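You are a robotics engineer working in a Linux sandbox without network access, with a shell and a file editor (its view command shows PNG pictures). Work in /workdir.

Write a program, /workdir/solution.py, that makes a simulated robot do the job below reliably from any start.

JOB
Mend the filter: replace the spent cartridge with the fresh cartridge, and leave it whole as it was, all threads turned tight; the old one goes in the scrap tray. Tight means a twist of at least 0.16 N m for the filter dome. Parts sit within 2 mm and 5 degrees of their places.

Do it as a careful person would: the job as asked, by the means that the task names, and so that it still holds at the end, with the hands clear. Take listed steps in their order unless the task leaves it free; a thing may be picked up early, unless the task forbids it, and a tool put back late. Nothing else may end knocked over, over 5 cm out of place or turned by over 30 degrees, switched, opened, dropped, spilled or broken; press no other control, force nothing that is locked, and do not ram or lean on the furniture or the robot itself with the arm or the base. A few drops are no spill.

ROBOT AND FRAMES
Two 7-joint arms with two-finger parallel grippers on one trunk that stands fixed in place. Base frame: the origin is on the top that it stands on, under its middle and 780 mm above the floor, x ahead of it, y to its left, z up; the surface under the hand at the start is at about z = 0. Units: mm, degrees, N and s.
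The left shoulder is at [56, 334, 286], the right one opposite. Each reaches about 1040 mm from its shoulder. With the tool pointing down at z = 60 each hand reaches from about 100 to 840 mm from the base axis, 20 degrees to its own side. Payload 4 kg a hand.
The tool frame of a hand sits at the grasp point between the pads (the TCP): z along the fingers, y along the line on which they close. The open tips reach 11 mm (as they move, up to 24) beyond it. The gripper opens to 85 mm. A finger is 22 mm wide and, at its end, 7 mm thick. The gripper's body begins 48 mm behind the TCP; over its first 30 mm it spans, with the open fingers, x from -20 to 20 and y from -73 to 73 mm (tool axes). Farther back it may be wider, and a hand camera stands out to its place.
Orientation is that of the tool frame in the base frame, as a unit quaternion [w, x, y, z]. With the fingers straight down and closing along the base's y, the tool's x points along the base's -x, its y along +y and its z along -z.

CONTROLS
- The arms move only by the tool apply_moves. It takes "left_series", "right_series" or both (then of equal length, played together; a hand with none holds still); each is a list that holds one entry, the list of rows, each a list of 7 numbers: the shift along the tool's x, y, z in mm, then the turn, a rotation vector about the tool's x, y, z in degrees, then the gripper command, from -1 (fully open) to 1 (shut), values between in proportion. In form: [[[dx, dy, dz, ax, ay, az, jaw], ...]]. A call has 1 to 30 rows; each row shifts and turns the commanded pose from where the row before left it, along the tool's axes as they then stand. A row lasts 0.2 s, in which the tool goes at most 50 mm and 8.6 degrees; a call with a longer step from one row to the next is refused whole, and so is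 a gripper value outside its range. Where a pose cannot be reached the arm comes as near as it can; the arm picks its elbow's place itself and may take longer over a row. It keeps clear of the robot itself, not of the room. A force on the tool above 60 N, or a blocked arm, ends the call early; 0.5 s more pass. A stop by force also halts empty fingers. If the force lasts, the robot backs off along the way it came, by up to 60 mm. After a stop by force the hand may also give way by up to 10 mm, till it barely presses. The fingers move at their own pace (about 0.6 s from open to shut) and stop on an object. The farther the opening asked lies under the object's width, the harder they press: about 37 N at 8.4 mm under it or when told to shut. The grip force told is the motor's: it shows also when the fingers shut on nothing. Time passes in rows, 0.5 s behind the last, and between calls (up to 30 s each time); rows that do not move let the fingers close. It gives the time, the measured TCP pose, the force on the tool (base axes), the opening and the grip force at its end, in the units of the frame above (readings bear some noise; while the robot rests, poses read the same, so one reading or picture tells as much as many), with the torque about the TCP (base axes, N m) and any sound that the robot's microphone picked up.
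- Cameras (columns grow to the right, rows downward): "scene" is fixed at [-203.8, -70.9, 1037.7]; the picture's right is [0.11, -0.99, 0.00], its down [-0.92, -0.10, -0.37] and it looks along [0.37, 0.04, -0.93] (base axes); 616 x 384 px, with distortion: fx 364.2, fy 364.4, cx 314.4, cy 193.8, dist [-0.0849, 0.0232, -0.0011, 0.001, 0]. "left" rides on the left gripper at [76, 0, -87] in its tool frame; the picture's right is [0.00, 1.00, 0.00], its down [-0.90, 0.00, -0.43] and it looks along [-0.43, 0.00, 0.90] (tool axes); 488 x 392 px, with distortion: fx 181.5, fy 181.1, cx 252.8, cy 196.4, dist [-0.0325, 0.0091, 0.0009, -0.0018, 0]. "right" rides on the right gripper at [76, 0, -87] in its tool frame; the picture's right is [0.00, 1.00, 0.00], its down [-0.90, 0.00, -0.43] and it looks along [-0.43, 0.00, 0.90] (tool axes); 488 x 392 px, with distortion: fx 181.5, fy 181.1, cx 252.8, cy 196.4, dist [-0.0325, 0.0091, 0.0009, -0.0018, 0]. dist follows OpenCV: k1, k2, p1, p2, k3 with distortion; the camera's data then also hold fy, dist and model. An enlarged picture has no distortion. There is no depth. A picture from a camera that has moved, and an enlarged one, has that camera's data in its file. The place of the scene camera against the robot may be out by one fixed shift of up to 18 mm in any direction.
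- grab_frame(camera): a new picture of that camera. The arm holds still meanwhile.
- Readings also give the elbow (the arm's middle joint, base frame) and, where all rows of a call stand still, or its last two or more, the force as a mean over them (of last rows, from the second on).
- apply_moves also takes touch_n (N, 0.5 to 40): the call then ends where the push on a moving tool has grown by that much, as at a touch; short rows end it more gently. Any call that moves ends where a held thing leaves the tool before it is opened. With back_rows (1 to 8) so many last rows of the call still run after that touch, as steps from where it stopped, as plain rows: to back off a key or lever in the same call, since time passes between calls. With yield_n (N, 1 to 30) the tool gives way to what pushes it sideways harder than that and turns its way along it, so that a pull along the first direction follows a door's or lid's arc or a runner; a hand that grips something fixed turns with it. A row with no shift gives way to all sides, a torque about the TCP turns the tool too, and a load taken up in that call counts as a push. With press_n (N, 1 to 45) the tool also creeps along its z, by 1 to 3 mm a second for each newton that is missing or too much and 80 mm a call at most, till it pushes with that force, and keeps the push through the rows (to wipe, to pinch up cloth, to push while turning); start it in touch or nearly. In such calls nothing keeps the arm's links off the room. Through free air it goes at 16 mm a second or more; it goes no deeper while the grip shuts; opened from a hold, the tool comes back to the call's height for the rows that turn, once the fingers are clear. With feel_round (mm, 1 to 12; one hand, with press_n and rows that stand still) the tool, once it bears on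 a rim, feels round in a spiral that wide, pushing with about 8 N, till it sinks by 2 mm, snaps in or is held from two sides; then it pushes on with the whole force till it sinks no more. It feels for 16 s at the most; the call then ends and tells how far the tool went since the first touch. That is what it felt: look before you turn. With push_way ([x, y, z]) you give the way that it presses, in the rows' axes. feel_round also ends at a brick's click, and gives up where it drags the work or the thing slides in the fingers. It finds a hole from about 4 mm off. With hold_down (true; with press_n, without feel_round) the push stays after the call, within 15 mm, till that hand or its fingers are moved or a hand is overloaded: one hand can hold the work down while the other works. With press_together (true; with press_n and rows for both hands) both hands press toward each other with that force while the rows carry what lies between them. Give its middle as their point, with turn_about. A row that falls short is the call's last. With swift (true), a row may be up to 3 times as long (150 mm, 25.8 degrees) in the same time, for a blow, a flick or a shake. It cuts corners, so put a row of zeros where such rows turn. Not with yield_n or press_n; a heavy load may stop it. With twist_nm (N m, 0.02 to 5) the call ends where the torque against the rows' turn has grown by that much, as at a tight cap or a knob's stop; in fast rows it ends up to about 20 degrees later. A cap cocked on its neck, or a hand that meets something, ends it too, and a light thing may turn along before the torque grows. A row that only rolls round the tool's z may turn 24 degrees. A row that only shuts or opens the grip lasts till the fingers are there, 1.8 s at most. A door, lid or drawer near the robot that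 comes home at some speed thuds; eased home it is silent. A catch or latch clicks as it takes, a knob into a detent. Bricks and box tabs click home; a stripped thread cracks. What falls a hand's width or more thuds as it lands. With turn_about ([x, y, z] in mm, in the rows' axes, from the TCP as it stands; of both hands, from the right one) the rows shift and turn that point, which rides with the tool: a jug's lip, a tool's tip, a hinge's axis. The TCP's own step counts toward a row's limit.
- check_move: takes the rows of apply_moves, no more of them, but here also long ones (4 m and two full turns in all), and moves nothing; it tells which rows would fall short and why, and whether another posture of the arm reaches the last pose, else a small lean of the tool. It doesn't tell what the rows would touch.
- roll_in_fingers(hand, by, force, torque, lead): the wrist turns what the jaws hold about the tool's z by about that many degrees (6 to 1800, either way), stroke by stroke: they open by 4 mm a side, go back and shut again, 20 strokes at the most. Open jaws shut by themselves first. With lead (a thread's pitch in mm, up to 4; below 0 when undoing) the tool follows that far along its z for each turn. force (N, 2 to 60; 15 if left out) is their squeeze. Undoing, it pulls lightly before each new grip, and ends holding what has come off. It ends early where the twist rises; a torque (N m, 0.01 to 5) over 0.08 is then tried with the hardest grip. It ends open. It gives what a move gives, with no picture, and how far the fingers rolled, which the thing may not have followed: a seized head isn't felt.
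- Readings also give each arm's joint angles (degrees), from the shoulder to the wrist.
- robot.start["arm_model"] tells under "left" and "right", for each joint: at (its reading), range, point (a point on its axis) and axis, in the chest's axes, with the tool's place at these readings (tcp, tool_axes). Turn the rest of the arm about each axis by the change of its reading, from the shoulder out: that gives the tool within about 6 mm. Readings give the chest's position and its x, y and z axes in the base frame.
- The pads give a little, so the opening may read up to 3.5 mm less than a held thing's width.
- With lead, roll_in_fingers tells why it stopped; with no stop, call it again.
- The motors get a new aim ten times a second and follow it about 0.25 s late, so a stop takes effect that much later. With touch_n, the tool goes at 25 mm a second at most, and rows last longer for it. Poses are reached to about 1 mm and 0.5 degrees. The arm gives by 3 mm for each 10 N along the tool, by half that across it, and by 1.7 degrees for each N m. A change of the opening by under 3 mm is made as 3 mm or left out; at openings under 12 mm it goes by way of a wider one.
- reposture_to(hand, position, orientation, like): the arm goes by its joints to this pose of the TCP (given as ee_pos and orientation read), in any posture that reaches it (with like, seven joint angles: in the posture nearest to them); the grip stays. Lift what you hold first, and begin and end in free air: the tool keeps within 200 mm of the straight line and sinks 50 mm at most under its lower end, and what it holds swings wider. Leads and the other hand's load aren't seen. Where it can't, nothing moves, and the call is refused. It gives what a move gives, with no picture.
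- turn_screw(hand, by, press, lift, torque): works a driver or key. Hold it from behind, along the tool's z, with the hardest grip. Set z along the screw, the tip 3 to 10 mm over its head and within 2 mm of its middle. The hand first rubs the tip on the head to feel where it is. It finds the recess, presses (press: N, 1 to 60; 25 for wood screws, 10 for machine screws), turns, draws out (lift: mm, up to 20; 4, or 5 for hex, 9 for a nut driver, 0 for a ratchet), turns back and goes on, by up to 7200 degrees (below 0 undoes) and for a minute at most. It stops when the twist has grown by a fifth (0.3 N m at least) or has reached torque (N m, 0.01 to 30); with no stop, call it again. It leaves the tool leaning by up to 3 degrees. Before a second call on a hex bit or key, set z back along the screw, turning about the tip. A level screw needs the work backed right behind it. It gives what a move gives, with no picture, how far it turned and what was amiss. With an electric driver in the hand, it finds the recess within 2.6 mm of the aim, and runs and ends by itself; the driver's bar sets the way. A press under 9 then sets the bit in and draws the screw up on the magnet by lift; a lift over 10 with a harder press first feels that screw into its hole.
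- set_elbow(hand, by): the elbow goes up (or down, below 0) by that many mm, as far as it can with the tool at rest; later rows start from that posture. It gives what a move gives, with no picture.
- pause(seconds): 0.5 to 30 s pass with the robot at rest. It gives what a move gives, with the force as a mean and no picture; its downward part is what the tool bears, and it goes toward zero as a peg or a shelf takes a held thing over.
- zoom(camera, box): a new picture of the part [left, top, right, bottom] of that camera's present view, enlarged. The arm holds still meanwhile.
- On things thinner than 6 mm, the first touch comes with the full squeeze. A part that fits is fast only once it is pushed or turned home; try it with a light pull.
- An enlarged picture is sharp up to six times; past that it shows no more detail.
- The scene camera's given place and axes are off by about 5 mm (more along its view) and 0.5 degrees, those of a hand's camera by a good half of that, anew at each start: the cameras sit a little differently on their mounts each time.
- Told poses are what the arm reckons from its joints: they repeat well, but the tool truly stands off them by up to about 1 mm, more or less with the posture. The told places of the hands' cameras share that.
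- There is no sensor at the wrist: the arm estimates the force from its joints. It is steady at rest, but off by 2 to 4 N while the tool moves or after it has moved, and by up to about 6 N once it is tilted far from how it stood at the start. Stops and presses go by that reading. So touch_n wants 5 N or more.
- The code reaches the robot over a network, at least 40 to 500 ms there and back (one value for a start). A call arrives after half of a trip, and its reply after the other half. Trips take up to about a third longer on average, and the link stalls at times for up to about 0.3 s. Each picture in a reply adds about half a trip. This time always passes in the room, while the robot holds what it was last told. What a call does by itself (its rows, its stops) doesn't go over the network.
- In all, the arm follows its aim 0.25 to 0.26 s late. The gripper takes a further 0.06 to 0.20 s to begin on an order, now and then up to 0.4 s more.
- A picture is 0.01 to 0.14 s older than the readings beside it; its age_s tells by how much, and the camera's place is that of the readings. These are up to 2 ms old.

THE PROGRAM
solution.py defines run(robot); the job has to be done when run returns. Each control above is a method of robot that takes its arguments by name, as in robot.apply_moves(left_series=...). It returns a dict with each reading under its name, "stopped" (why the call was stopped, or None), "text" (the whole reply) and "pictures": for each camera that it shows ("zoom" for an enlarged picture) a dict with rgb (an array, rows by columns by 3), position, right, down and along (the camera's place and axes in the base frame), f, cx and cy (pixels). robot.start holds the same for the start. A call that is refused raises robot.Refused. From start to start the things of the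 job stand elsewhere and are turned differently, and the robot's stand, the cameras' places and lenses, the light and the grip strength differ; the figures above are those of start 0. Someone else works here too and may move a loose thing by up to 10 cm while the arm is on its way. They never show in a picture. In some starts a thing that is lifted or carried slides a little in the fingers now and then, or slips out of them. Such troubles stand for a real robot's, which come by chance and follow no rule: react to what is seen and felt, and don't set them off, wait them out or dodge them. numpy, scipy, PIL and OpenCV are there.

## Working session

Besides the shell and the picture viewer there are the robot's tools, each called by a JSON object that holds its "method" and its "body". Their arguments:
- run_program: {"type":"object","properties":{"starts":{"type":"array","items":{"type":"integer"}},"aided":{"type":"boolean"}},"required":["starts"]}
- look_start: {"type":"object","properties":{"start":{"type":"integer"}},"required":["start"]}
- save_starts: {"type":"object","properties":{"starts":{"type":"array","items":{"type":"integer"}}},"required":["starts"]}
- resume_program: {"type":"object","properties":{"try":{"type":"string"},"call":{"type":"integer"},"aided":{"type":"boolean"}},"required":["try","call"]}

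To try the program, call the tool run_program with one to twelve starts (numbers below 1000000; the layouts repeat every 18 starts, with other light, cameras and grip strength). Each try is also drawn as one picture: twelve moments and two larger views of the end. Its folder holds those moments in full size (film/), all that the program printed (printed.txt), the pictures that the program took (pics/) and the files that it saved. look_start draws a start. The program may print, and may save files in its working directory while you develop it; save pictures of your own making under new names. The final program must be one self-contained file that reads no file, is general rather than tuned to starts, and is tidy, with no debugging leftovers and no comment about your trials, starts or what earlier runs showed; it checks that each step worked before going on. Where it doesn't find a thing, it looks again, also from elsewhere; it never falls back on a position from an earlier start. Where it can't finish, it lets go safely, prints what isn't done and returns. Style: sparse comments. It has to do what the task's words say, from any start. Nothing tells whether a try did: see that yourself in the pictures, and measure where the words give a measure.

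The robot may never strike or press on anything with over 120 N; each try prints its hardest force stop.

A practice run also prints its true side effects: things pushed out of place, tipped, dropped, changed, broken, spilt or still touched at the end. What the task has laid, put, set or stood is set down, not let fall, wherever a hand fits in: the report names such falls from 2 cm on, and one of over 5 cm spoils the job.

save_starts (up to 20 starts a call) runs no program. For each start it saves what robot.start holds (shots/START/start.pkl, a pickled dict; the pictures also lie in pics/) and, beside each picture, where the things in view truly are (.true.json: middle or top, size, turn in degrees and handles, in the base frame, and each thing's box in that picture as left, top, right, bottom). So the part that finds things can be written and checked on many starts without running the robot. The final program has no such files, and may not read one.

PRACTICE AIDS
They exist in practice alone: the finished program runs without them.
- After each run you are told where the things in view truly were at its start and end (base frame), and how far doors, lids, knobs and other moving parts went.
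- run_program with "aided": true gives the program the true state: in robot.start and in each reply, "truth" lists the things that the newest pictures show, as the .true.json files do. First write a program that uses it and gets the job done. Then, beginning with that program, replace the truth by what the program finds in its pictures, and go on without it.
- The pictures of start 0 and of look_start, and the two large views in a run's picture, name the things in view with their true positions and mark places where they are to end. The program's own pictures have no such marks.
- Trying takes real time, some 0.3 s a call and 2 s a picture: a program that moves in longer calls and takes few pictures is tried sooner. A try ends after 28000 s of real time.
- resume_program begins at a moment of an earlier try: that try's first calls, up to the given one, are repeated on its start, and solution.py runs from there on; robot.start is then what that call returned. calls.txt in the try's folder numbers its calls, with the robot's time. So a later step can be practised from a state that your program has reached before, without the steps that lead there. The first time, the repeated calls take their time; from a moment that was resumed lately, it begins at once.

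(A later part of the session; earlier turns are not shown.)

```bash
cd /workdir; ls; wc -l src/*.py; cat mk.sh; cat src/a_head.py src/b_view.py
```

```text
__pycache__
dev
e1.py
e2.py
e3.py
e4.py
e5.py
e6.py
e7.py
e8.py
geo.py
kin.py
ld.py
lib.py
m1.png
m2.png
mk.sh
mont.py
old
pics
runs
shots
solution.py
src
src_v1
start0
survey.py
   63 src/a_head.py
  135 src/aided.py
  104 src/b_view.py
  300 src/c_things.py
  202 src/d_arm.py
  186 src/e_bench.py
  513 src/f_job.py
  144 src/motion.py
 1647 total
#!/bin/sh
# ./mk.sh [dev files...]
cd /workdir; cat src/?_*.py "$@" > solution.py; python -m py_compile solution.py
"""Replace the spent cartridge of a screw-dome filter, using the hand cameras and touch.

A pose is [x, y, z, roll, pitch, heading] of the TCP: the heading is the side on which the
camera rides, and a positive pitch leans the hand over toward that side.
"""
from contextlib import suppress
from itertools import islice, product

import cv2
import numpy as np
from scipy.optimize import least_squares
from scipy.spatial.transform import Rotation

UP = np.array([0., 0., 1.])


class Trouble(Exception):
    pass


class OutOfReach(Trouble):
    pass


def turn(vector):
    return Rotation.from_rotvec(vector, degrees=True).as_matrix()


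def unit(v):
    return v / np.maximum(np.linalg.norm(v, axis=-1, keepdims=True), 1e-9)


def level(degrees):
    a = np.radians(degrees)
    return np.stack([np.cos(a), np.sin(a), 0 * a], -1)


def bearing(v):
    return np.degrees(np.arctan2(v[1], v[0]))


def wrap(degrees):
    return (degrees + 180) % 360 - 180


def tilt(axis):
    return np.degrees(np.arccos(np.clip(axis[2], -1, 1)))


def leaning(angle, bearings):
    """Axes at one tilt, toward each of the bearings."""
    a = np.radians(angle)
    return [np.cos(a) * UP + np.sin(a) * level(b) for b in (bearings if angle % 180 else [0.])]


def apart(a, b):
    return float(np.hypot(a[0] - b[0], a[1] - b[1]))


def lattice(centre, half, step):
    ticks = np.arange(-(half // step), half // step + 1) * step
    x, y = np.meshgrid(ticks, ticks, indexing='ij')
    return np.stack([x, y, 0 * x], -1) + centre


# ---- pictures ----

class View:
    """A hand camera's picture. mount is the lens's offset from the TCP and a small turn, in its axes."""

    def __init__(self, picture, tcp, mount):
        self.picture, self.tcp, self.mount = picture, tcp, mount
        self.rgb = np.asarray(picture['rgb'], np.float32)
        self.told = np.array([picture[k] for k in ('right', 'down', 'along')], float).T
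        self.eye = tcp + self.told @ mount[:3]
        tone = cv2.GaussianBlur(np.log(self.rgb + 40), (0, 0), .7 if 'dist' in picture else 1.)
        gx, gy = cv2.Sobel(tone, -1, 1, 0, scale=1 / 8), cv2.Sobel(tone, -1, 0, 1, scale=1 / 8)
        self.slope = np.dstack([gx.mean(2), gy.mean(2)])
        self.tensor = np.dstack([(gx * gx - gy * gy).mean(2), 2 * (gx * gy).mean(2)])
        self.energy = (gx * gx + gy * gy).mean(2)
        self.grain = self.tensor / (self.energy + 4 * np.median(self.energy) + 3e-4)[..., None]
        self.hsv = cv2.cvtColor(cv2.GaussianBlur(self.rgb / 255, (0, 0), .8), cv2.COLOR_RGB2HSV)
        self.novel = np.ones(self.energy.shape, bool)

    def project(self, points, mount=None):
        p, mount = self.picture, self.mount if mount is None else mount
        q = ((points - self.tcp) @ self.told - mount[:3]) @ turn(mount[3:])
        depth = np.maximum(q[..., 2], 1.)
        x, y = np.clip(q[..., 0] / depth, -3, 3), np.clip(q[..., 1] / depth, -3, 3)
        if 'dist' in p:
            k1, k2, p1, p2, k3 = p['dist']
            r2 = x * x + y * y
            s = 1 + r2 * (k1 + r2 * (k2 + r2 * k3))
            x, y = x * s + 2 * p1 * x * y + p2 * (r2 + 2 * x * x), y * s + p1 * (r2 + 2 * y * y) + 2 * p2 * x * y
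        return np.stack([p['cx'] + p['f'] * x, p['cy'] + p.get('fy', p['f']) * y], -1)

    def scale(self, point):
        """Pixels to the millimetre at a point."""
        return self.picture['f'] / max((point - self.eye) @ self.told[:, 2], 1.)

    def shows(self, pixels):
        return np.all((pixels > 1) & (pixels < np.array(self.rgb.shape[1::-1]) - 2), -1)

    def read(self, image, pixels):
        flat = pixels.reshape(-1, 2).astype(np.float32)
        table = np.resize(flat, (len(flat) // 1024 + 1, 1024, 2))
        values = cv2.remap(np.asarray(image, np.float32), table, None, cv2.INTER_LINEAR)
        return values.reshape(-1, *image.shape[2:])[:len(flat)].reshape(pixels.shape[:-1] + image.shape[2:])

    def normals(self, points, tangents):
        pixels = self.project(points)
        along = unit(self.project(points + tangents * .5) - pixels)
        return pixels, along[..., ::-1] * (1, -1)

    def agreement(self, field, points, tangents, shifts=np.zeros((1, 3))):
        """For each shift of an outline, how well the picture's edges run along it (0 to 1)."""
        n = self.normals(points + shifts.mean(0), tangents)[1]
        return (self.read(field, self.project(points + shifts[:, None])) * doubled(n)).sum(-1).mean(-1)

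    def softened(self, slack):
        return cv2.GaussianBlur(self.grain, (0, 0), slack)

    def edges(self, points, tangents, reach, rising=False):
        """The strongest edge across each outline point: pixel, normal and weight."""
        pixels, n = self.normals(points, tangents)
        offsets = np.linspace(-1, 1, 25) * max(reach * self.scale(points.mean(0)), 1.5)
        probes = pixels[:, None] + n[:, None] * offsets[:, None]
        if rising:
            strength = (self.read(self.slope, probes) * n[:, None]).sum(-1)
        else:
            strength = np.sqrt(np.maximum((self.read(self.tensor, probes) * doubled(n)[:, None]).sum(-1), 0))
        rows = np.arange(len(points))
        best = np.argmax(strength * np.exp(-.7 * (offsets / offsets[-1]) ** 2), 1).clip(1, 23)
        a, b, c = (strength[rows, best + k] for k in (-1, 0, 1))
        peak = offsets[best] + (offsets[1] - offsets[0]) * np.clip((c - a) / np.maximum(4 * b - 2 * a - 2 * c, 1e-9), -2, 2)
        found = pixels + n * peak[:, None]
        weight = (self.read(self.grain, found) * doubled(n)).sum(-1).clip(0, 1)
        return found, n, weight * self.shows(found) * (b > 0)


def doubled(n):
    return np.stack([n[..., 0] ** 2 - n[..., 1] ** 2, 2 * n[..., 0] * n[..., 1]], -1)


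def hued(view, hue, saturation, value):
    return (np.abs(wrap(view.hsv[..., 0] - hue)) < 18) & (view.hsv[..., 1] > saturation) & (view.hsv[..., 2] > value)


def brass(view):
    return hued(view, 42, .33, .2)


def red(view):
    return hued(view, 2, .42, .15)


def brown(view):
    return hued(view, 26, .22, .1)


def white(view):
    return (view.hsv[..., 1] < .27) & (view.hsv[..., 2] > .36)


def glass(view):
    """Glass has no colour to go by; in a view of the counter it is sought where something new has come."""
    return view.novel
```

```bash
cd /workdir; cat src/c_things.py
```

```text
# ---- the things of the job ----

def solve(residuals, start):
    return least_squares(residuals, start, loss='soft_l1', max_nfev=40).x


def misfit(view, points, edges, reach, mount=None):
    """How far outline points lie from their edges, weighted so that an outline counts as a few readings."""
    found, normals, weight = edges
    off = ((view.project(points, mount) - found) * normals).sum(-1) / view.scale(points.mean(0))
    soft = .12 + .25 * reach
    return weight * off / np.hypot(1, off / soft) / (.15 * np.sqrt(len(points) / 8))


def ring(centre, axis, radius):
    u = unit(np.cross(axis, [.48, .64, .6]))
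    a = np.linspace(0, 2 * np.pi, int(10 + 1.6 * radius), endpoint=False)[:, None]
    out = np.cos(a) * u + np.sin(a) * np.cross(axis, u)
    return centre + radius * out, np.cross(axis, out)


class Part:
    """A round part. Its profile and rims are (height, radius); foot and axis say where it is.

    It is gripped at the height hold, where it is width wide, with the TCP reach behind that place.
    tilts maps each angle at which it can lie to the one to let it go at, on its way back upright.
    match holds the scores that show it in a picture, standing and lying. A bore tells the top from the closed bottom.
    """

    def __init__(self, name, profile, rims, colour, hold, reach, width, tilts, match, bore=0.):
        self.name, self.rims, self.colour, self.tilts, self.match = name, rims, colour, tilts, match
        self.heights, self.radii = np.array(profile, float).T
        self.height, self.radius = self.heights[-1], self.radii.max()
        self.hold, self.reach, self.width, self.bore = hold, reach, width, bore
        self.foot, self.axis, self.known, self.tumbled = None, UP, False, False
        self.missed_at, self.fumbled = [], []

    @property
    def middle(self):
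        return self.foot + self.axis * self.height / 2

    @property
    def floor(self):
        return self.foot[2] - self.lift(self.axis)

    def place(self, foot, axis=UP):
        self.foot, self.axis, self.known = foot, axis, True
        self.tumbled |= tilt(axis) > 45

    def lose(self):
        self.missed_at.append(self.middle)
        self.known = False

    def extent(self, axis, way):
        """How far the part reaches from its foot along a way."""
        return np.max(self.heights * (axis @ way) + self.radii * np.linalg.norm(np.cross(axis, way)))

    def lift(self, axis):
        return self.extent(axis, -UP)

    def rest_tilt(self, axis):
        return min((0, *self.tilts), key=lambda angle: abs(angle - tilt(axis)))

    def margin(self, score, axis):
        return score - self.match[self.rest_tilt(axis) > 60]

    def right_way(self, view, foot, axis):
        """The same place, turned end for end if the end in view says so."""
        top = foot + self.height * axis
        for end, out in ((foot, -axis), (top, axis)):
            if unit(view.eye - end) @ out > .5:
                inner, outer = (view.read(view.hsv, view.project(ring(end, axis, self.bore * s)[0]))[:, 2].mean() for s in (.7, 1.5))
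                if (abs(inner / outer - 1) > .08) != (end is top):
                    return top, -axis
        return foot, axis

    def hides(self, points, eye, foot, axis, margin=-.5):
        rays = points + unit(eye - points) * np.arange(1., self.height + 2 * self.radius)[:, None, None] - foot
        h = rays @ axis
        r = np.linalg.norm(rays - h[..., None] * axis, axis=-1)
        inside = (np.abs(h - self.height / 2) < self.height / 2 + margin)
        return (inside & (r < np.interp(h, self.heights, self.radii) + margin)).any(0)

    def outline(self, eye, foot, axis, above=-np.inf):
        """Points and tangents of the rims and flanks that are seen from eye."""
        rise = (eye - foot) @ axis
        distance = np.linalg.norm(eye - foot - rise * axis)
        u = unit(eye - foot - rise * axis + 1e-6 * np.cross(axis, [.6, .8, 0]))
        v = np.cross(axis, u)
        points, tangents = map(list, np.hstack([ring(foot + h * axis, axis, r) for h, r in self.rims]))
        for h0, r0, h1, r1 in zip(self.heights, self.radii, self.heights[1:], self.radii[1:]):
            cos = (r0 - (r0 - r1) / (h1 - h0) * (rise - h0)) / max(distance, 1e-6)
            for side in (-1, 1) if abs(cos) < .95 and h1 - h0 > 4 else ():
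                out = cos * u + side * np.sqrt(1 - cos ** 2) * v
                a, b = foot + h0 * axis + r0 * out, foot + h1 * axis + r1 * out
                for s in np.linspace(0, 1, int((h1 - h0) / 5) + 2)[1:-1]:
                    points.append(a + s * (b - a))
                    tangents.append(unit(b - a))
        points, tangents = np.array(points), np.array(tangents)
        seen = ~self.hides(points, eye, foot, axis) & (points[:, 2] > above)
        return points[seen], tangents[seen]

    def tint(self, view, coloured, points, foot, axis):
        """How well the inside of an outline has the part's colour (0 to 1)."""
        inner = .7 * points + .3 * (foot + axis * self.height / 2)
        return min(1., 1.5 * view.read(coloured, view.project(inner)).mean())

    def guesses(self, view, centre, half, step, axes, floors, lowest=np.inf):
        """Resting places around centre where the picture suits the part, best first."""
        found, tile = [], min(half, 24)
        field = view.softened(max(.45 * step * view.scale(centre), .6))
        coloured = self.colour(view).astype(np.float32)
        mask = cv2.blur(coloured, (int(self.radius * view.scale(centre)) + 1,) * 2)
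        for corner in lattice(centre, half + tile - 1, 2 * tile).reshape(-1, 3):
            cells = lattice(corner, tile, step).reshape(-1, 3)
            pixels = view.project(cells)
            cells = cells[view.shows(pixels) & (pixels[:, 1] < lowest) & (view.read(mask, pixels) > .25)]
            for floor, axis in product(floors(corner), axes) if len(cells) else ():
                z = floor + self.lift(axis) + axis[2] * self.height / 2
                feet = view.eye + (cells - view.eye) * (z - view.eye[2]) / (centre[2] - view.eye[2]) - axis * self.height / 2
                points, tangents = self.outline(view.eye, feet.mean(0), axis)
                scores = view.agreement(field, points, tangents, feet - feet.mean(0))
                k = np.argmax(scores)
                tint = self.tint(view, coloured, points + feet[k] - feet.mean(0), feet[k], axis)
                found.append((scores[k] * tint, feet[k], axis))
        return sorted(found, key=lambda guess: -guess[0])

    def refine(self, view, foot, axis, slack, above=-np.inf, reaches=(2.5, 1.5, .8)):
        """Fit the outline; slack is how far it may move sideways and up (mm) and lean (degrees)."""
        spread = np.array([slack[0], slack[0], slack[1], slack[2], slack[2], 4], float)
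        pivot, x = foot + axis * self.hold, np.zeros(6)
        for reach in reaches:
            R = turn(x[3:])
            now = pivot + x[:3] - R @ axis * self.hold, R @ axis
            points, tangents = self.outline(view.eye, *now, above)
            edges = view.edges(points, tangents, reach)
            local = (points - pivot - x[:3]) @ R
            x = solve(lambda y: np.r_[misfit(view, pivot + y[:3] + local @ turn(y[3:]).T, edges, reach), y / spread], x)
        axis = turn(x[3:]) @ axis
        foot = pivot + x[:3] - axis * self.hold
        points, tangents = self.outline(view.eye, foot, axis, above)
        score = view.agreement(view.softened(.7), points, tangents)[0]
        return score * self.tint(view, self.colour(view), points, foot, axis), foot, axis


def make_parts():
    tube, lips = [(0, 16), (62, 16)], [(0, 15.8), (62, 15.88), (62, 7.6)]
    return (
        Part('dome', [(0, 27), (18, 27), (18.1, 25), (86, 25), (97.5, 7.8), (118, 7.8)],
             [(0, 27), (18, 27), (86, 24.8), (97.5, 7.5), (118, 7.7), (118, 5.1)], glass, 74, 9, 49, {92: 0}, (.42, .3)),
        Part('brass screen', [(0, 6), (7, 6), (7.1, 17.8), (9, 17.8), (9.1, 6.3), (24, 6.3)],
             [(0, 6), (8, 17.95), (9.1, 6.3), (24, 6.3)], brass, 14, 20, 13, {30: 8, 127: 50}, (.6, .39)),
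        Part('spent cartridge', tube, lips, brown, 47, 9, 31, {90: 0, 180: 90}, (.52, .45), 7.6),
        Part('fresh cartridge', tube, lips, white, 47, 9, 31, {90: 0, 180: 90}, (.52, .45), 7.6))


class Base:
    """The filter's plate, with the socket and the threaded neck at its middle."""
    PLATE, SEAL, NECK, PITCH = 18., 20., 38., 3.
    SEATS = 22., 77., 26.  # where the cartridge, the screen and the loose dome have their feet

    def __init__(self, dome):
        self.dome, self.centre, self.yaw, self.known = dome, None, 0., False

    def at(self, z):
        return self.centre + UP * z

    @staticmethod
    def outline(centre, yaw):
        points, tangents = [], []
        for k, (out, half) in enumerate([(64.5, 24), (27.5, 60)] * 2):
            s = np.arange(-half, half + 1, 3.)[:, None]
            points += list(centre + 16.6 * UP + out * level(yaw + 90. * k) + s * level(yaw + 90. * k + 90))
            tangents += [level(yaw + 90. * k + 90)] * len(s)
        return np.array(points), np.array(tangents)

    def open_outline(self, view, centre, yaw):
        points, tangents = self.outline(centre, yaw)
        seen = view.shows(view.project(points)) & ~self.dome.hides(points, view.eye, centre + 17 * UP, UP, 2.5)
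        return points[seen], tangents[seen], seen

    def guesses(self, view, centre, half, step):
        """Places and turns around centre where the picture suits the plate, best first."""
        found, tile = [], min(half, 24)
        field, reds = view.softened(max(.45 * step * view.scale(centre), .6)), red(view)
        marks = cv2.dilate((brass(view) | reds).astype(np.uint8), np.ones((int(25 * view.scale(centre)) + 1,) * 2))
        for corner in lattice(centre, half + tile - 1, 2 * tile).reshape(-1, 3):
            cells = lattice(corner, tile, step).reshape(-1, 3)
            if half > tile:
                cells = cells[sum(view.read(marks, view.project(cells + UP * z)) for z in self.SEATS[:2]) > .5]
            for yaw in self.yaw + np.arange(-90, 90, 1.4 * step) if len(cells) else ():
                points, tangents, seen = self.open_outline(view, cells.mean(0), yaw)
                if seen.mean() > .25:
                    scores = view.agreement(field, points, tangents, cells - cells.mean(0))
                    best = cells[np.argmax(scores)]
                    inner = .8 * (points - cells.mean(0)) + best + 3.5 * UP
                    found.append((scores.max() * (1 - view.read(reds, view.project(inner)).mean()), best, yaw))
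        return sorted(found, key=lambda guess: -guess[0])

    def fit(self, views, near, half, told_mount=None):
        """Fit the plate in some views, and keep a good fit. Given the told mount, the true one is fitted too."""
        self.known = False
        seeds = [guess[1:] for view in views for guess in self.guesses(view, near, half, 1.5)[:1]]
        if len(seeds) < len(views):
            return False
        x = np.r_[seeds[0][0][:2], seeds[0][1], views[0].mount]
        free = 3 if told_mount is None else 9
        for reach in (4, 2.5, 1.5, .8):
            seen = []
            for view, seed in zip(views, seeds):
                points, tangents, kept = self.open_outline(view, *seed)
                seen.append((view, kept, view.edges(points, tangents, reach, rising=True)))

            def residuals(y):
                y = np.r_[y, x[free:]]
                points = self.outline(np.r_[y[:2], 0], y[2])[0]
                prior = (y[3:] - told_mount) / [4, 4, 6, .35, .35, .35] if free > 3 else []
                return np.concatenate([misfit(v, points[kept], edges, reach, y[3:]) for v, kept, edges in seen] + [prior])

            x = np.r_[solve(residuals, x[:free]), x[free:]]
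            seeds = [(np.r_[x[:2], 0], x[2])] * len(views)
            for view in views:
                view.mount = x[3:]
        self.score = min(view.agreement(view.softened(.7), *self.open_outline(view, *seeds[0])[:2])[0] for view in views)
        if self.score > .55:
            (self.centre, self.yaw), self.known = seeds[0], True
        return self.known


class Tray:
    FLOOR, RIM = 4., 28.

    def __init__(self):
        self.centre, self.yaw, self.half, self.known = np.zeros(3), 0., np.zeros(2), False

    def find(self, view, base):
        cells = lattice(np.r_[view.tcp[:2], self.RIM / 2], 450, 2)
        mask = view.read(red(view), view.project(cells)) > .5
        mask &= np.linalg.norm(cells - base.at(self.RIM / 2), axis=-1) > 36
        count, labels = cv2.connectedComponents(cv2.dilate(mask.astype(np.uint8), np.ones((7, 7))))
        for label in sorted(range(1, count), key=lambda k: -np.sum(labels == k))[:3]:
            blob = cells[mask & (labels == label)][:, :2].astype(np.float32)
            centre, size, yaw = cv2.minAreaRect(blob)
            if 80 < min(size) < 120 and 110 < max(size) < 160 and 4 * len(blob) > .4 * size[0] * size[1]:
                self.centre, self.yaw, self.half, self.known = np.r_[centre, 0], yaw, np.array(size) / 2 - 6, True
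                return True
        return False

    def holds(self, point, margin):
        return self.known and bool(np.all(np.abs((point - self.centre) @ turn([0, 0, self.yaw]))[:2] < self.half - margin))

    def rim(self):
        square = [(s, t) for s, t in product(np.linspace(-1, 1, 9), repeat=2) if max(abs(s), abs(t)) == 1]
        return self.centre[:2] + (square * self.half) @ turn([0, 0, self.yaw])[:2, :2].T


class Counter:
    """Which parts of the counter have been seen bare: ever, since glare moves between views, and lately."""
    STEP, BULKY, TRUNK = 3, 52, 120  # a cell, half the width of a bulky thing, the x at which the robot ends

    def __init__(self):
        self.cells = lattice(np.array([250., 0, 0]), 600, self.STEP)
        self.ever = np.zeros(self.cells.shape[:2], bool)
        self.measure(self.ever)

    def add(self, view, lowest):
        pixels = view.project(self.cells)
        seen = view.shows(pixels) & (pixels[..., 1] < lowest)
        seen &= np.linalg.norm(self.cells - view.eye, axis=-1) < 1.5 * view.eye[2]
        sample = seen & (self.ever if self.ever.any() else np.linalg.norm(self.cells[..., :2] - view.tcp[:2], axis=-1) < 200)
        if sample.sum() < 500:
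            return
        _, saturation, value = np.moveaxis(view.read(view.hsv, pixels), -1, 0)
        energy = view.read(view.energy, pixels)
        busy = value > 1.75 * np.percentile(value[sample], 25)
        busy |= (saturation > .4) & (value > .2)
        busy |= energy > 5 * np.median(energy[sample]) + 1e-3
        bare = seen & (cv2.dilate(busy.astype(np.uint8), np.ones((3, 3))) == 0)
        marks = np.zeros(view.novel.shape, np.uint8)
        marks[tuple(pixels[seen & self.ever & ~bare][:, ::-1].astype(int).T)] = 1
        view.novel = cv2.dilate(marks, np.ones((3, 3))) > 0
        self.ever = self.ever | bare
        self.measure(bare)

    def block(self, point):
        self.ever = self.ever & (np.linalg.norm(self.cells[..., :2] - point[:2], axis=-1) > 30)
        self.measure(self.ever)

    def measure(self, lately):
        def depth(mask):
            return cv2.distanceTransform(mask.astype(np.uint8), cv2.DIST_L2, 5).clip(max=1000) * self.STEP
        cores = depth(~self.ever & (self.cells[..., 0] > self.TRUNK)) > self.BULKY
        self.maps = {'ever': depth(self.ever), 'lately': depth(lately), 'bulky': depth(~cores) - self.BULKY}

    def room(self, points, kind='ever'):
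        """How far each point is from what isn't bare counter, or from what is bulky and so may be tall."""
        index = np.rint((points[..., :2] - self.cells[0, 0, :2]) / self.STEP).astype(int).clip(0, len(self.cells) - 1)
        return self.maps[kind][index[..., 0], index[..., 1]]
```

```bash
cd /workdir; cat src/d_arm.py
```

```text
# ---- the arms ----

def axes(pose):
    return Rotation.from_euler('xyz', pose[..., 3:], degrees=True).as_matrix() * [1, -1, -1]


def plumb(point, z, heading):
    return np.array([point[0], point[1], z, 0, 0, heading], float)


def shifted(pose, shift, heading=0.):
    return pose + np.r_[shift, 0, 0, heading]


def backed(pose, z):
    """The pose drawn back along the fingers until the TCP is at least at height z."""
    along = axes(pose)[:, 2]
    return shifted(pose, along * max(z - pose[2], 0) / min(along[2], -.6))


class Load:
    """A held part: its foot and axis in the tool's frame, and the tilt at which it is to be let go."""

    def __init__(self, part, width, foot, axis, pose):
        self.part, self.width, self.last_tilt = part, width, 0.
        self.fix(foot, axis, pose)

    def fix(self, foot, axis, pose):
        self.foot, self.axis = (foot - pose[:3]) @ axes(pose), axis @ axes(pose)
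        self.slant = np.degrees(np.arctan2(self.axis[0], -self.axis[2])) if abs(self.axis[1]) < .7 else 90.

    @property
    def last_pitch(self):
        return wrap(self.last_tilt - self.slant)

    def at(self, pose):
        return pose[:3] + axes(pose) @ self.foot, axes(pose) @ self.axis

    def bottom(self, pose):
        foot, axis = self.at(pose)
        return foot[2] - self.part.lift(axis)

    def resting(self, site, heading):
        """The pose that has the part resting with its middle over the site."""
        pose = np.array([0, 0, 0, 0, self.last_pitch, heading])
        foot, axis = self.at(pose)
        middle = foot + axis * self.part.height / 2
        return shifted(pose, site - np.r_[middle[:2], self.bottom(pose)])

    def balls(self):
        heights, radius = np.linspace(5, self.part.height - 5, 4), self.part.radius - 4
        return np.array([[*point, 5] for h in heights for point in ring(self.foot + h * self.axis, self.axis, radius)[0][::4]])


class Arm:
    """One arm. aim is the pose that it was last told."""

    def __init__(self, robot, side):
        self.robot, self.side, self.reply = robot, side, robot.start
        self.sign = 1 if side == 'left' else -1
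        self.shoulder = np.array([56., 334. * self.sign, 286.])
        self.aim, self.opening, self.load = self.pose, 85., None
        self.lens = robot.start['pictures'][side]
        told = np.array([self.lens[k] for k in ('right', 'down', 'along')], float).T
        self.lens_axes = axes(self.aim).T @ told
        self.told_mount = np.r_[(self.lens['position'] - self.aim[:3]) @ told, 0, 0, 0]
        self.mount, self.calibrated = self.told_mount, False

    def __getitem__(self, name):
        return np.array(self.reply[f'{self.side}_{name}'], float)

    @property
    def pose(self):
        tool = Rotation.from_quat(np.roll(self['orientation'], -1)).as_matrix()
        roll, pitch, heading = Rotation.from_matrix(tool * [1, -1, -1]).as_euler('xyz', degrees=True)
        near = self.facing(self['ee_pos']) - self.sign * self['joint angles'][6]
        return np.r_[self['ee_pos'], roll, pitch, near + wrap(heading - near)]

    def facing(self, point):
        return bearing(point - self.shoulder)

    def headings(self, point):
        return self.facing(point) + np.arange(-150, 151, 10.)

    def suits(self, poses):
        """A rough test of reach, by the wrist's distance and the bend that it needs."""
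        along = axes(poses)[:, :, 2]
        wrist = poses[:, :3] - 310 * along - self.shoulder
        span, out = np.linalg.norm(wrist, axis=-1), unit(wrist * [1, 1, 0])
        drop = np.arccos(np.clip((span ** 2 + 314 ** 2 - 420 ** 2) / (628 * span), -1, 1)) - np.arcsin(wrist[:, 2] / span)
        bend = np.arctan2(-along[:, 2], (along * out).sum(-1)) - drop
        return (span > 255) & (span < 700) & (bend > .15) & (bend < 1.95)

    def ask(self, control, **arguments):
        try:
            return getattr(self.robot, control)(**arguments)
        except self.robot.Refused as refusal:
            raise Trouble(f'{control} was refused: {refusal}') from None

    def do(self, control, **arguments):
        self.reply, load = self.ask(control, **arguments), self.load
        if load and ('left the tool' in (self.reply['stopped'] or '') or self['finger_gap'] < load.width - 6):
            self.aim, self.load = self.pose, None
            load.part.foot = load.at(self.aim)[0]
            raise Trouble(f'the {load.part.name} slipped out of the fingers')
        return self.reply['stopped']

    def series(self, poses):
        """Rows in steps of 0.1, with each remainder carried on to the next."""
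        rows, p, R = [], self.aim[:3], axes(self.aim)
        for pose in poses:
            shift = np.round(R.T @ (pose[:3] - p), 1)
            twist = np.round(Rotation.from_matrix(R.T @ axes(pose)).as_rotvec(degrees=True), 1)
            p, R = p + R @ shift, R @ turn(twist)
            rows.append([float(v) for v in (*shift, *twist, 1 - self.opening / 42.5)])
        return {self.side + '_series': [rows]}

    def reaches(self, poses):
        path = []
        for a, b in zip([self.aim] + poses, poses):
            path += list(np.linspace(a, b, int(np.abs(b - a)[3:].max() // 60) + 2)[1:])
        try:
            return 'fall short' not in self.ask('check_move', **self.series(path))['text']
        except Trouble:
            return False

    def play(self, poses, **options):
        for k in range(0, len(poses), 30):
            before, after = self.aim, poses[k:k + 30][-1]
            stopped = self.do('apply_moves', **self.series(poses[k:k + 30]), **options)
            if 'out of reach' in self.reply['text']:
                self.aim = self.pose
                if np.abs(after - self.aim).max() > 3:
                    raise OutOfReach(f'the {self.side} arm fell short of its goal')
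            elif stopped and 'lies on the row' in stopped:
                way = after[:3] - before[:3]
                self.aim = before + (after - before) * ((self.pose[:3] - before[:3]) @ way) / max(way @ way, 1e-9)
            else:
                self.aim = self.pose if stopped else after.copy()
            if stopped:
                return stopped
        return None

    def line(self, goal, step, swing=8.):
        d = goal - self.aim
        n = max(np.linalg.norm(d[:3]) / step, (np.hypot(d[3], d[4]) + abs(d[5])) / swing)
        weights = np.ones(1) if n <= 1 else np.r_[.5, np.ones(int(np.ceil(n)) - 1), .5]
        return [self.aim + d * s for s in np.cumsum(weights) / weights.sum()]

    def go(self, goal, step=20.):
        """A move through free air."""
        stopped = self.play(self.line(goal, step))
        miss = self.pose - self.aim
        if stopped or np.linalg.norm(miss[:3]) > 8 or np.abs(miss[3:]).max() > 4:
            raise Trouble(stopped or f'the {self.side} arm is held back')
        self.aim = self.aim + .25 * miss

    def settle(self, goal):
        """A move that is trimmed until the reading agrees with the goal."""
        self.go(goal, 8)
        for _ in range(3):
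            self.do('pause', seconds=.5)
            miss = (goal - self.pose) * [1, 1, 1, .5, .5, .5]
            if np.linalg.norm(miss[:2]) < .35 and abs(miss[2]) < .8:
                break
            self.play([self.aim + .85 * np.clip(miss, -2, 2)])
        self.aim = goal.copy()

    def feel(self, goal, force, step):
        """Move toward the goal, and tell whether something was met."""
        return self.play(self.line(goal, step), touch_n=force) is not None

    def grip(self, opening):
        self.opening = opening
        self.play([self.aim])
        return float(self['finger_gap'])

    def swing(self, point, joints):
        self.go(shifted(self.aim, UP * max(point[2] - self.aim[2], 0)), 35)
        stopped = self.do('reposture_to', hand=self.side, position=list(point), orientation=[0, 1, 0, 0], like=list(joints))
        self.aim = self.pose
        if stopped:
            raise Trouble(stopped)

    def finger_row(self, view):
        """The row of the picture below which the fingers are in the way."""
        return view.project(view.tcp + 25 * axes(self.aim)[:, 2])[1] - 5

    def look(self, point=None, radius=0.):
        """A picture of the hand's camera, enlarged around a point if one is given."""
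        self.do('pause', seconds=.5)
        pose, lens = self.pose, self.lens
        if point is None:
            return View(self.ask('grab_frame', camera=self.side)['pictures'][self.side], pose[:3], self.mount)
        x, y, depth = (point - pose[:3]) @ axes(pose) @ self.lens_axes - self.mount[:3]
        size, scale = np.array(np.shape(lens['rgb'])[1::-1]), lens['f'] / max(depth, 1.)
        half = size * np.clip(radius * scale / size[1], 1 / 12, 1 / 2)
        middle = np.clip([lens['cx'] + scale * x, lens['cy'] + scale * y], half, size - half)
        box = [int(v) for v in (*(middle - half), *(middle + half))]
        return View(self.ask('zoom', camera=self.side, box=box)['pictures']['zoom'], pose[:3], self.mount)
```

```bash
cd /workdir; cat src/e_bench.py
```

```text
# ---- room to move ----

SEAT, TRAY, ASIDE, CLEAR = 'seat', 'tray', 'aside', 'clear'  # aside stands a part up, clear lays it as it lay
SLACK = 16  # the fingers open this much wider than what they take

# upright cylinders (x, y, radius, bottom, top): the counter and the robot's own trunk
FIXTURES = ([(0, 0, 5000, -100, 0), (0, 0, 50, 0, 95), (20, 0, 35, 95, 118), (54, 12, 17, 95, 118), (54, -12, 17, 95, 118),
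             (60, 330, 55, 0, 600), (60, -330, 55, 0, 600), (56, 334, 75, 190, 400), (56, -334, 75, 190, 400)]
            + [(14 - .238 * z, 0, 34, z - 20, z + 20) for z in range(135, 700, 40)])


def hand_balls(opening):
    """The hand as balls (x, y, z, radius) in the tool's frame."""
    balls = [(80, 0, -100, 28), (45, 0, -115, 28), (0, 0, -85, 38), (0, 0, -130, 42),
             (0, 0, -185, 50), (0, 0, -245, 50), (0, 0, -310, 60)]
    for side in (-1, 1):
        balls += [(0, side * (opening / 2 + 1), 14, 9), (0, side * (opening / 2 + 4), -10, 11),
                  (0, side * (opening / 2 + 12), -36, 15), (0, side * (36 + .2 * opening), -62, 22)]
    return np.array(balls, float)


def clearances(poses, balls, posts):
    """For each pose and ball, the gap to the nearest post, and the ball's place."""
    centres = poses[:, None, :3] + balls[:, :3] @ axes(poses).transpose(0, 2, 1)
    beside = np.linalg.norm(centres[..., None, :2] - posts[:, :2], axis=-1) - posts[:, 2]
    beyond = np.maximum(centres[..., 2:] - posts[:, 4], posts[:, 3] - centres[..., 2:])
    gaps = np.hypot(beside.clip(0), beyond.clip(0)) + np.maximum(beside, beyond).clip(max=0)
    return gaps.min(-1) - balls[:, 3], centres


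def cheapest(options):
    return sorted((option for option in options if option[0] < np.inf), key=lambda option: option[0])


class Bench:
    """What is known to stand where, and the ways for a hand among it. stack is what sits on the base."""

    def __init__(self):
        self.parts = self.dome, self.screen, self.spent, self.fresh = make_parts()
        self.base, self.tray, self.counter = Base(self.dome), Tray(), Counter()
        self.stack = [self.spent, self.screen, self.dome]

    def posts(self, without=None):
        posts, base = [], self.base
        if base.centre is not None:
            posts += [(*(base.centre + s * level(base.yaw))[:2], r, 0, base.PLATE)
                      for s, r in ((-72, 12), (-40, 36), (0, 32), (40, 36), (72, 12))]
            posts.append((*base.centre[:2], 22, 0, base.NECK))
        if self.tray.known:
            posts += [(*point, 4, 0, self.tray.RIM) for point in self.tray.rim()]
        for part in self.parts:
            for h in np.linspace(0, part.height, 4) if part.known and part is not without else ():
                x, y, z = part.foot + h * part.axis
                posts.append((x, y, part.radius, 0, z + part.radius * np.hypot(*part.axis[:2])))
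        return np.array(posts + FIXTURES, float)

    def gaps(self, poses, balls, part):
        """The clearances, with a leaning hand also kept off low clutter and away from anything bulky."""
        gaps, centres = clearances(poses, balls, self.posts(part))
        bottom = centres[..., 2] - balls[:, 3]
        unknown = np.minimum(np.maximum(self.counter.room(centres, 'bulky') - balls[:, 3], bottom - 200), bottom - 34)
        return np.where((np.abs(poses[:, 4:5]) > 5) & (balls[:, 3] > 20), np.minimum(gaps, unknown), gaps), centres

    def raised(self, pose, load):
        """The pose lifted until its load is clear of all that it stands in."""
        foot, axis = load.at(pose)
        posts = self.posts(load.part)[:-len(FIXTURES)]
        under = np.linalg.norm(posts[:, :2] - (foot + axis * load.part.height / 2)[:2], axis=-1) < posts[:, 2] + load.part.radius
        return shifted(pose, UP * max(posts[under, 4].max(initial=self.tray.RIM) + 16 - load.bottom(pose), 0))

    def routes(self, arm, start, goal, load):
        """Ways up, over and down that clear everything, the lowest and straightest first."""
        balls = np.vstack([hand_balls(load.width), load.balls()]) if load else hand_balls(85)
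        part = load and load.part
        need = np.minimum(self.gaps(np.array([start, goal]), balls, part)[0].min(0) - 2, 12)
        ways = product(range(0, 220, 20), (0, 50, 100, 170), (False, True), (.5, 0, 1))
        for rise, detour, sloped, turned in sorted(ways, key=lambda way: way[0] + .6 * way[1]):
            a, b = (np.r_[end[:2], rise + (end[2] if sloped else max(start[2], goal[2])), end[3:]] for end in (start, goal))
            middle = a + (b - a) * np.repeat([.5, turned], 3) + [detour, 0, 0, 0, 0, 0]
            path = np.vstack([np.linspace(a, middle, 20), np.linspace(middle, b, 20)])
            if arm.suits(path[5:-5]).all() and (self.gaps(path, balls, part)[0] > need).all():
                yield [a, middle, b, goal] if detour or turned != .5 else [a, b, goal]

    def costs(self, arm, poses, opening, part):
        """How awkward each pose is: crowded, over clutter, leaning, facing the trunk or near the wrist's end."""
        balls = hand_balls(opening)
        gaps, centres = self.gaps(poses, balls, part)
        low = (1 - (centres[..., 2] - balls[:, 3]) / 260).clip(0)
        clutter = (.1 + .4 * (balls[:, 3] > 25) * low ** 2) * low * (balls[:, 3] + 10 - self.counter.room(centres)).clip(0)
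        cost = ((20 - gaps).clip(0) ** 2 / 4 + clutter).sum(-1)
        cost += poses[:, 4] ** 2 / 40 - 3 * (level(poses[:, 5]) * unit(poses[:, :3] * [1, 1, 0])).sum(-1)
        cost += 2 * ((poses[:, 5] - arm.facing(poses[:, :3].mean(0))) / 150) ** 4
        return np.where((gaps.min(-1) > -3) & arm.suits(poses), cost, np.inf)

    def stroke(self, arm):
        """The headings between which this arm can turn the dome, or None."""
        headings = arm.headings(self.base.centre)
        z = self.base.SEAL + self.dome.hold + self.dome.reach
        costs = self.costs(arm, np.array([plumb(self.base.centre, z, h) for h in headings]), 60, self.dome)
        for n in (18, 9):
            cost, k = min((costs[k:k + n].sum() + costs[k + n] / 100, k) for k in range(len(costs) - n))
            if cost < np.inf:
                return headings[k], headings[k + n]
        return None

    def grasps(self, arm, part, goal):
        """Ways to take hold of the part: (cost, pose, load)."""
        angle, facing = part.rest_tilt(part.axis), arm.facing(part.foot)
        hold, reach, width, slant = part.hold, part.reach, part.width, 180 if angle else 31
        if part is self.screen:  # it is taken by its knob, or by its rim when it has to be righted
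            hold, reach, width, slant = (8, 9, 2 * part.radius, 180) if angle and goal != SEAT else (hold, reach, width, 16)
        headings = facing + wrap(bearing(part.axis) - facing + np.array([0, 180])) if angle % 180 else arm.headings(part.foot)
        holds = [(hold, width, pitch, heading) for heading, pitch in product(headings, range(-60, 61, 15))]
        if angle == 90 and goal in (TRAY, CLEAR):  # end to end
            holds += [(part.height / 2, part.height, 0, facing + wrap(heading + 90 - facing)) for heading in headings]
        options = []
        for hold, width, pitch, heading in holds:
            pose = np.r_[part.foot + hold * part.axis, 0, pitch, heading]
            along = axes(pose)[:, 2]
            pose = backed(shifted(pose, -reach * along), part.floor + 2 - 24 * along[2] + 11 * np.hypot(*along[:2]))
            load = Load(part, width, part.foot, part.axis, pose)
            if goal != SEAT:
                load.last_tilt = np.sign(load.slant) * part.tilts.get(angle, 0) if goal == ASIDE else load.slant + pitch
            if abs(load.last_pitch) < 65 and abs(load.slant) <= slant:
                tried = sum(apart(pose, old) < 15 and abs(wrap(2 * (heading - old[5]))) < 70 and abs(pitch - old[4]) < 20
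                            for old in part.fumbled)
                options.append((self.costs(arm, pose[None], width + SLACK, part)[0] + 300 * tried, pose, load))
        return cheapest(options)

    def sites(self, load, goal):
        """Where the load can be set down: (cost, point)."""
        part = load.part
        if goal == SEAT:
            return [(0, self.base.at(self.base.SEATS[len(self.stack)]))]
        if goal == TRAY:
            cells = lattice(self.tray.centre + UP * self.tray.FLOOR, 22, 11).reshape(-1, 3)
            return [(apart(cell, self.tray.centre) / 5, cell) for cell in cells if self.tray.holds(cell, 30)]
        centre, room = self.base.centre, part.radius + (18 if abs(load.last_tilt) > 8 else 8)
        cells = lattice(centre, 200, 10).reshape(-1, 3)
        distance = np.linalg.norm(cells - centre, axis=-1)
        free = (distance > part.radius + 55) & (cells[:, 0] > 50) & (self.counter.room(cells) > room)
        ways = np.linspace(centre + unit(cells - centre) * np.minimum(distance, 85)[:, None], cells, 30)
        cost = distance + 100 * (self.counter.room(ways).min(0) == 0) + 40 * (self.counter.room(cells, 'lately') < room)
        for other in self.parts:
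            if other.known and other is not part and other not in self.stack:
                gap = np.linalg.norm((cells - other.middle)[:, :2], axis=-1) - part.radius - other.radius
                free &= gap > 40 + other.height / 2 * np.hypot(*other.axis[:2])
                cost += (80 - gap).clip(0)
        return cheapest(zip(cost[free] / 2, cells[free]))[:25]

    def placings(self, arm, load, goal):
        """Ways to set the load down: (cost, site, pose)."""
        options = []
        for cost, site in self.sites(load, goal):
            poses = np.array([load.resting(site, heading) for heading in arm.headings(site)])
            cost += self.costs(arm, poses, load.width + SLACK, load.part)
            if abs(load.last_tilt) > 8:
                gaps, centres = clearances(poses, load.balls(), self.posts(load.part)[:-len(FIXTURES)])
                cost += (8 - gaps.min(-1)).clip(0) ** 2
                if goal != TRAY:  # it has to be taken again, by a hand that leans over its top
                    tops, facing = np.array([bearing(load.at(pose)[1]) for pose in poses]), arm.facing(site)
                    again = [np.c_[poses[:, :4], np.full(len(poses), pitch), facing + wrap(tops + back - facing)]
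                             for pitch, back in ((30, 0), (-45, 180))]
                    cost += np.minimum(*(self.costs(arm, grasps, 2 * load.part.radius + SLACK, load.part) for grasps in again))
                    cost += 5 * (12 - self.counter.room(centres).min(-1)).clip(0)
            options += zip(cost, [site] * len(poses), poses)
        return cheapest(options)

    def plans(self, arm, part, goal):
        """Ways to bring the part to its goal: (cost, grasp, load, pose at the goal)."""
        plans, placings = [], {}
        for cost, grasp, load in self.grasps(arm, part, goal):
            kind = round(load.last_pitch), round(load.last_tilt), load.width
            if kind not in placings:
                placings[kind] = self.placings(arm, load, goal)
            plans += [(cost + more, grasp, load, rest) for more, _, rest in placings[kind][:1]]
        return cheapest(plans)

    def hover(self, grasp, part):
        """Where the hand waits before a grasp, with the part in its view."""
        return backed(grasp, part.foot[2] + part.extent(part.axis, UP) + 55)

    def in_tray(self, part):
        return part.known and self.tray.holds(part.middle, 10) and part.floor < self.tray.RIM / 2
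```

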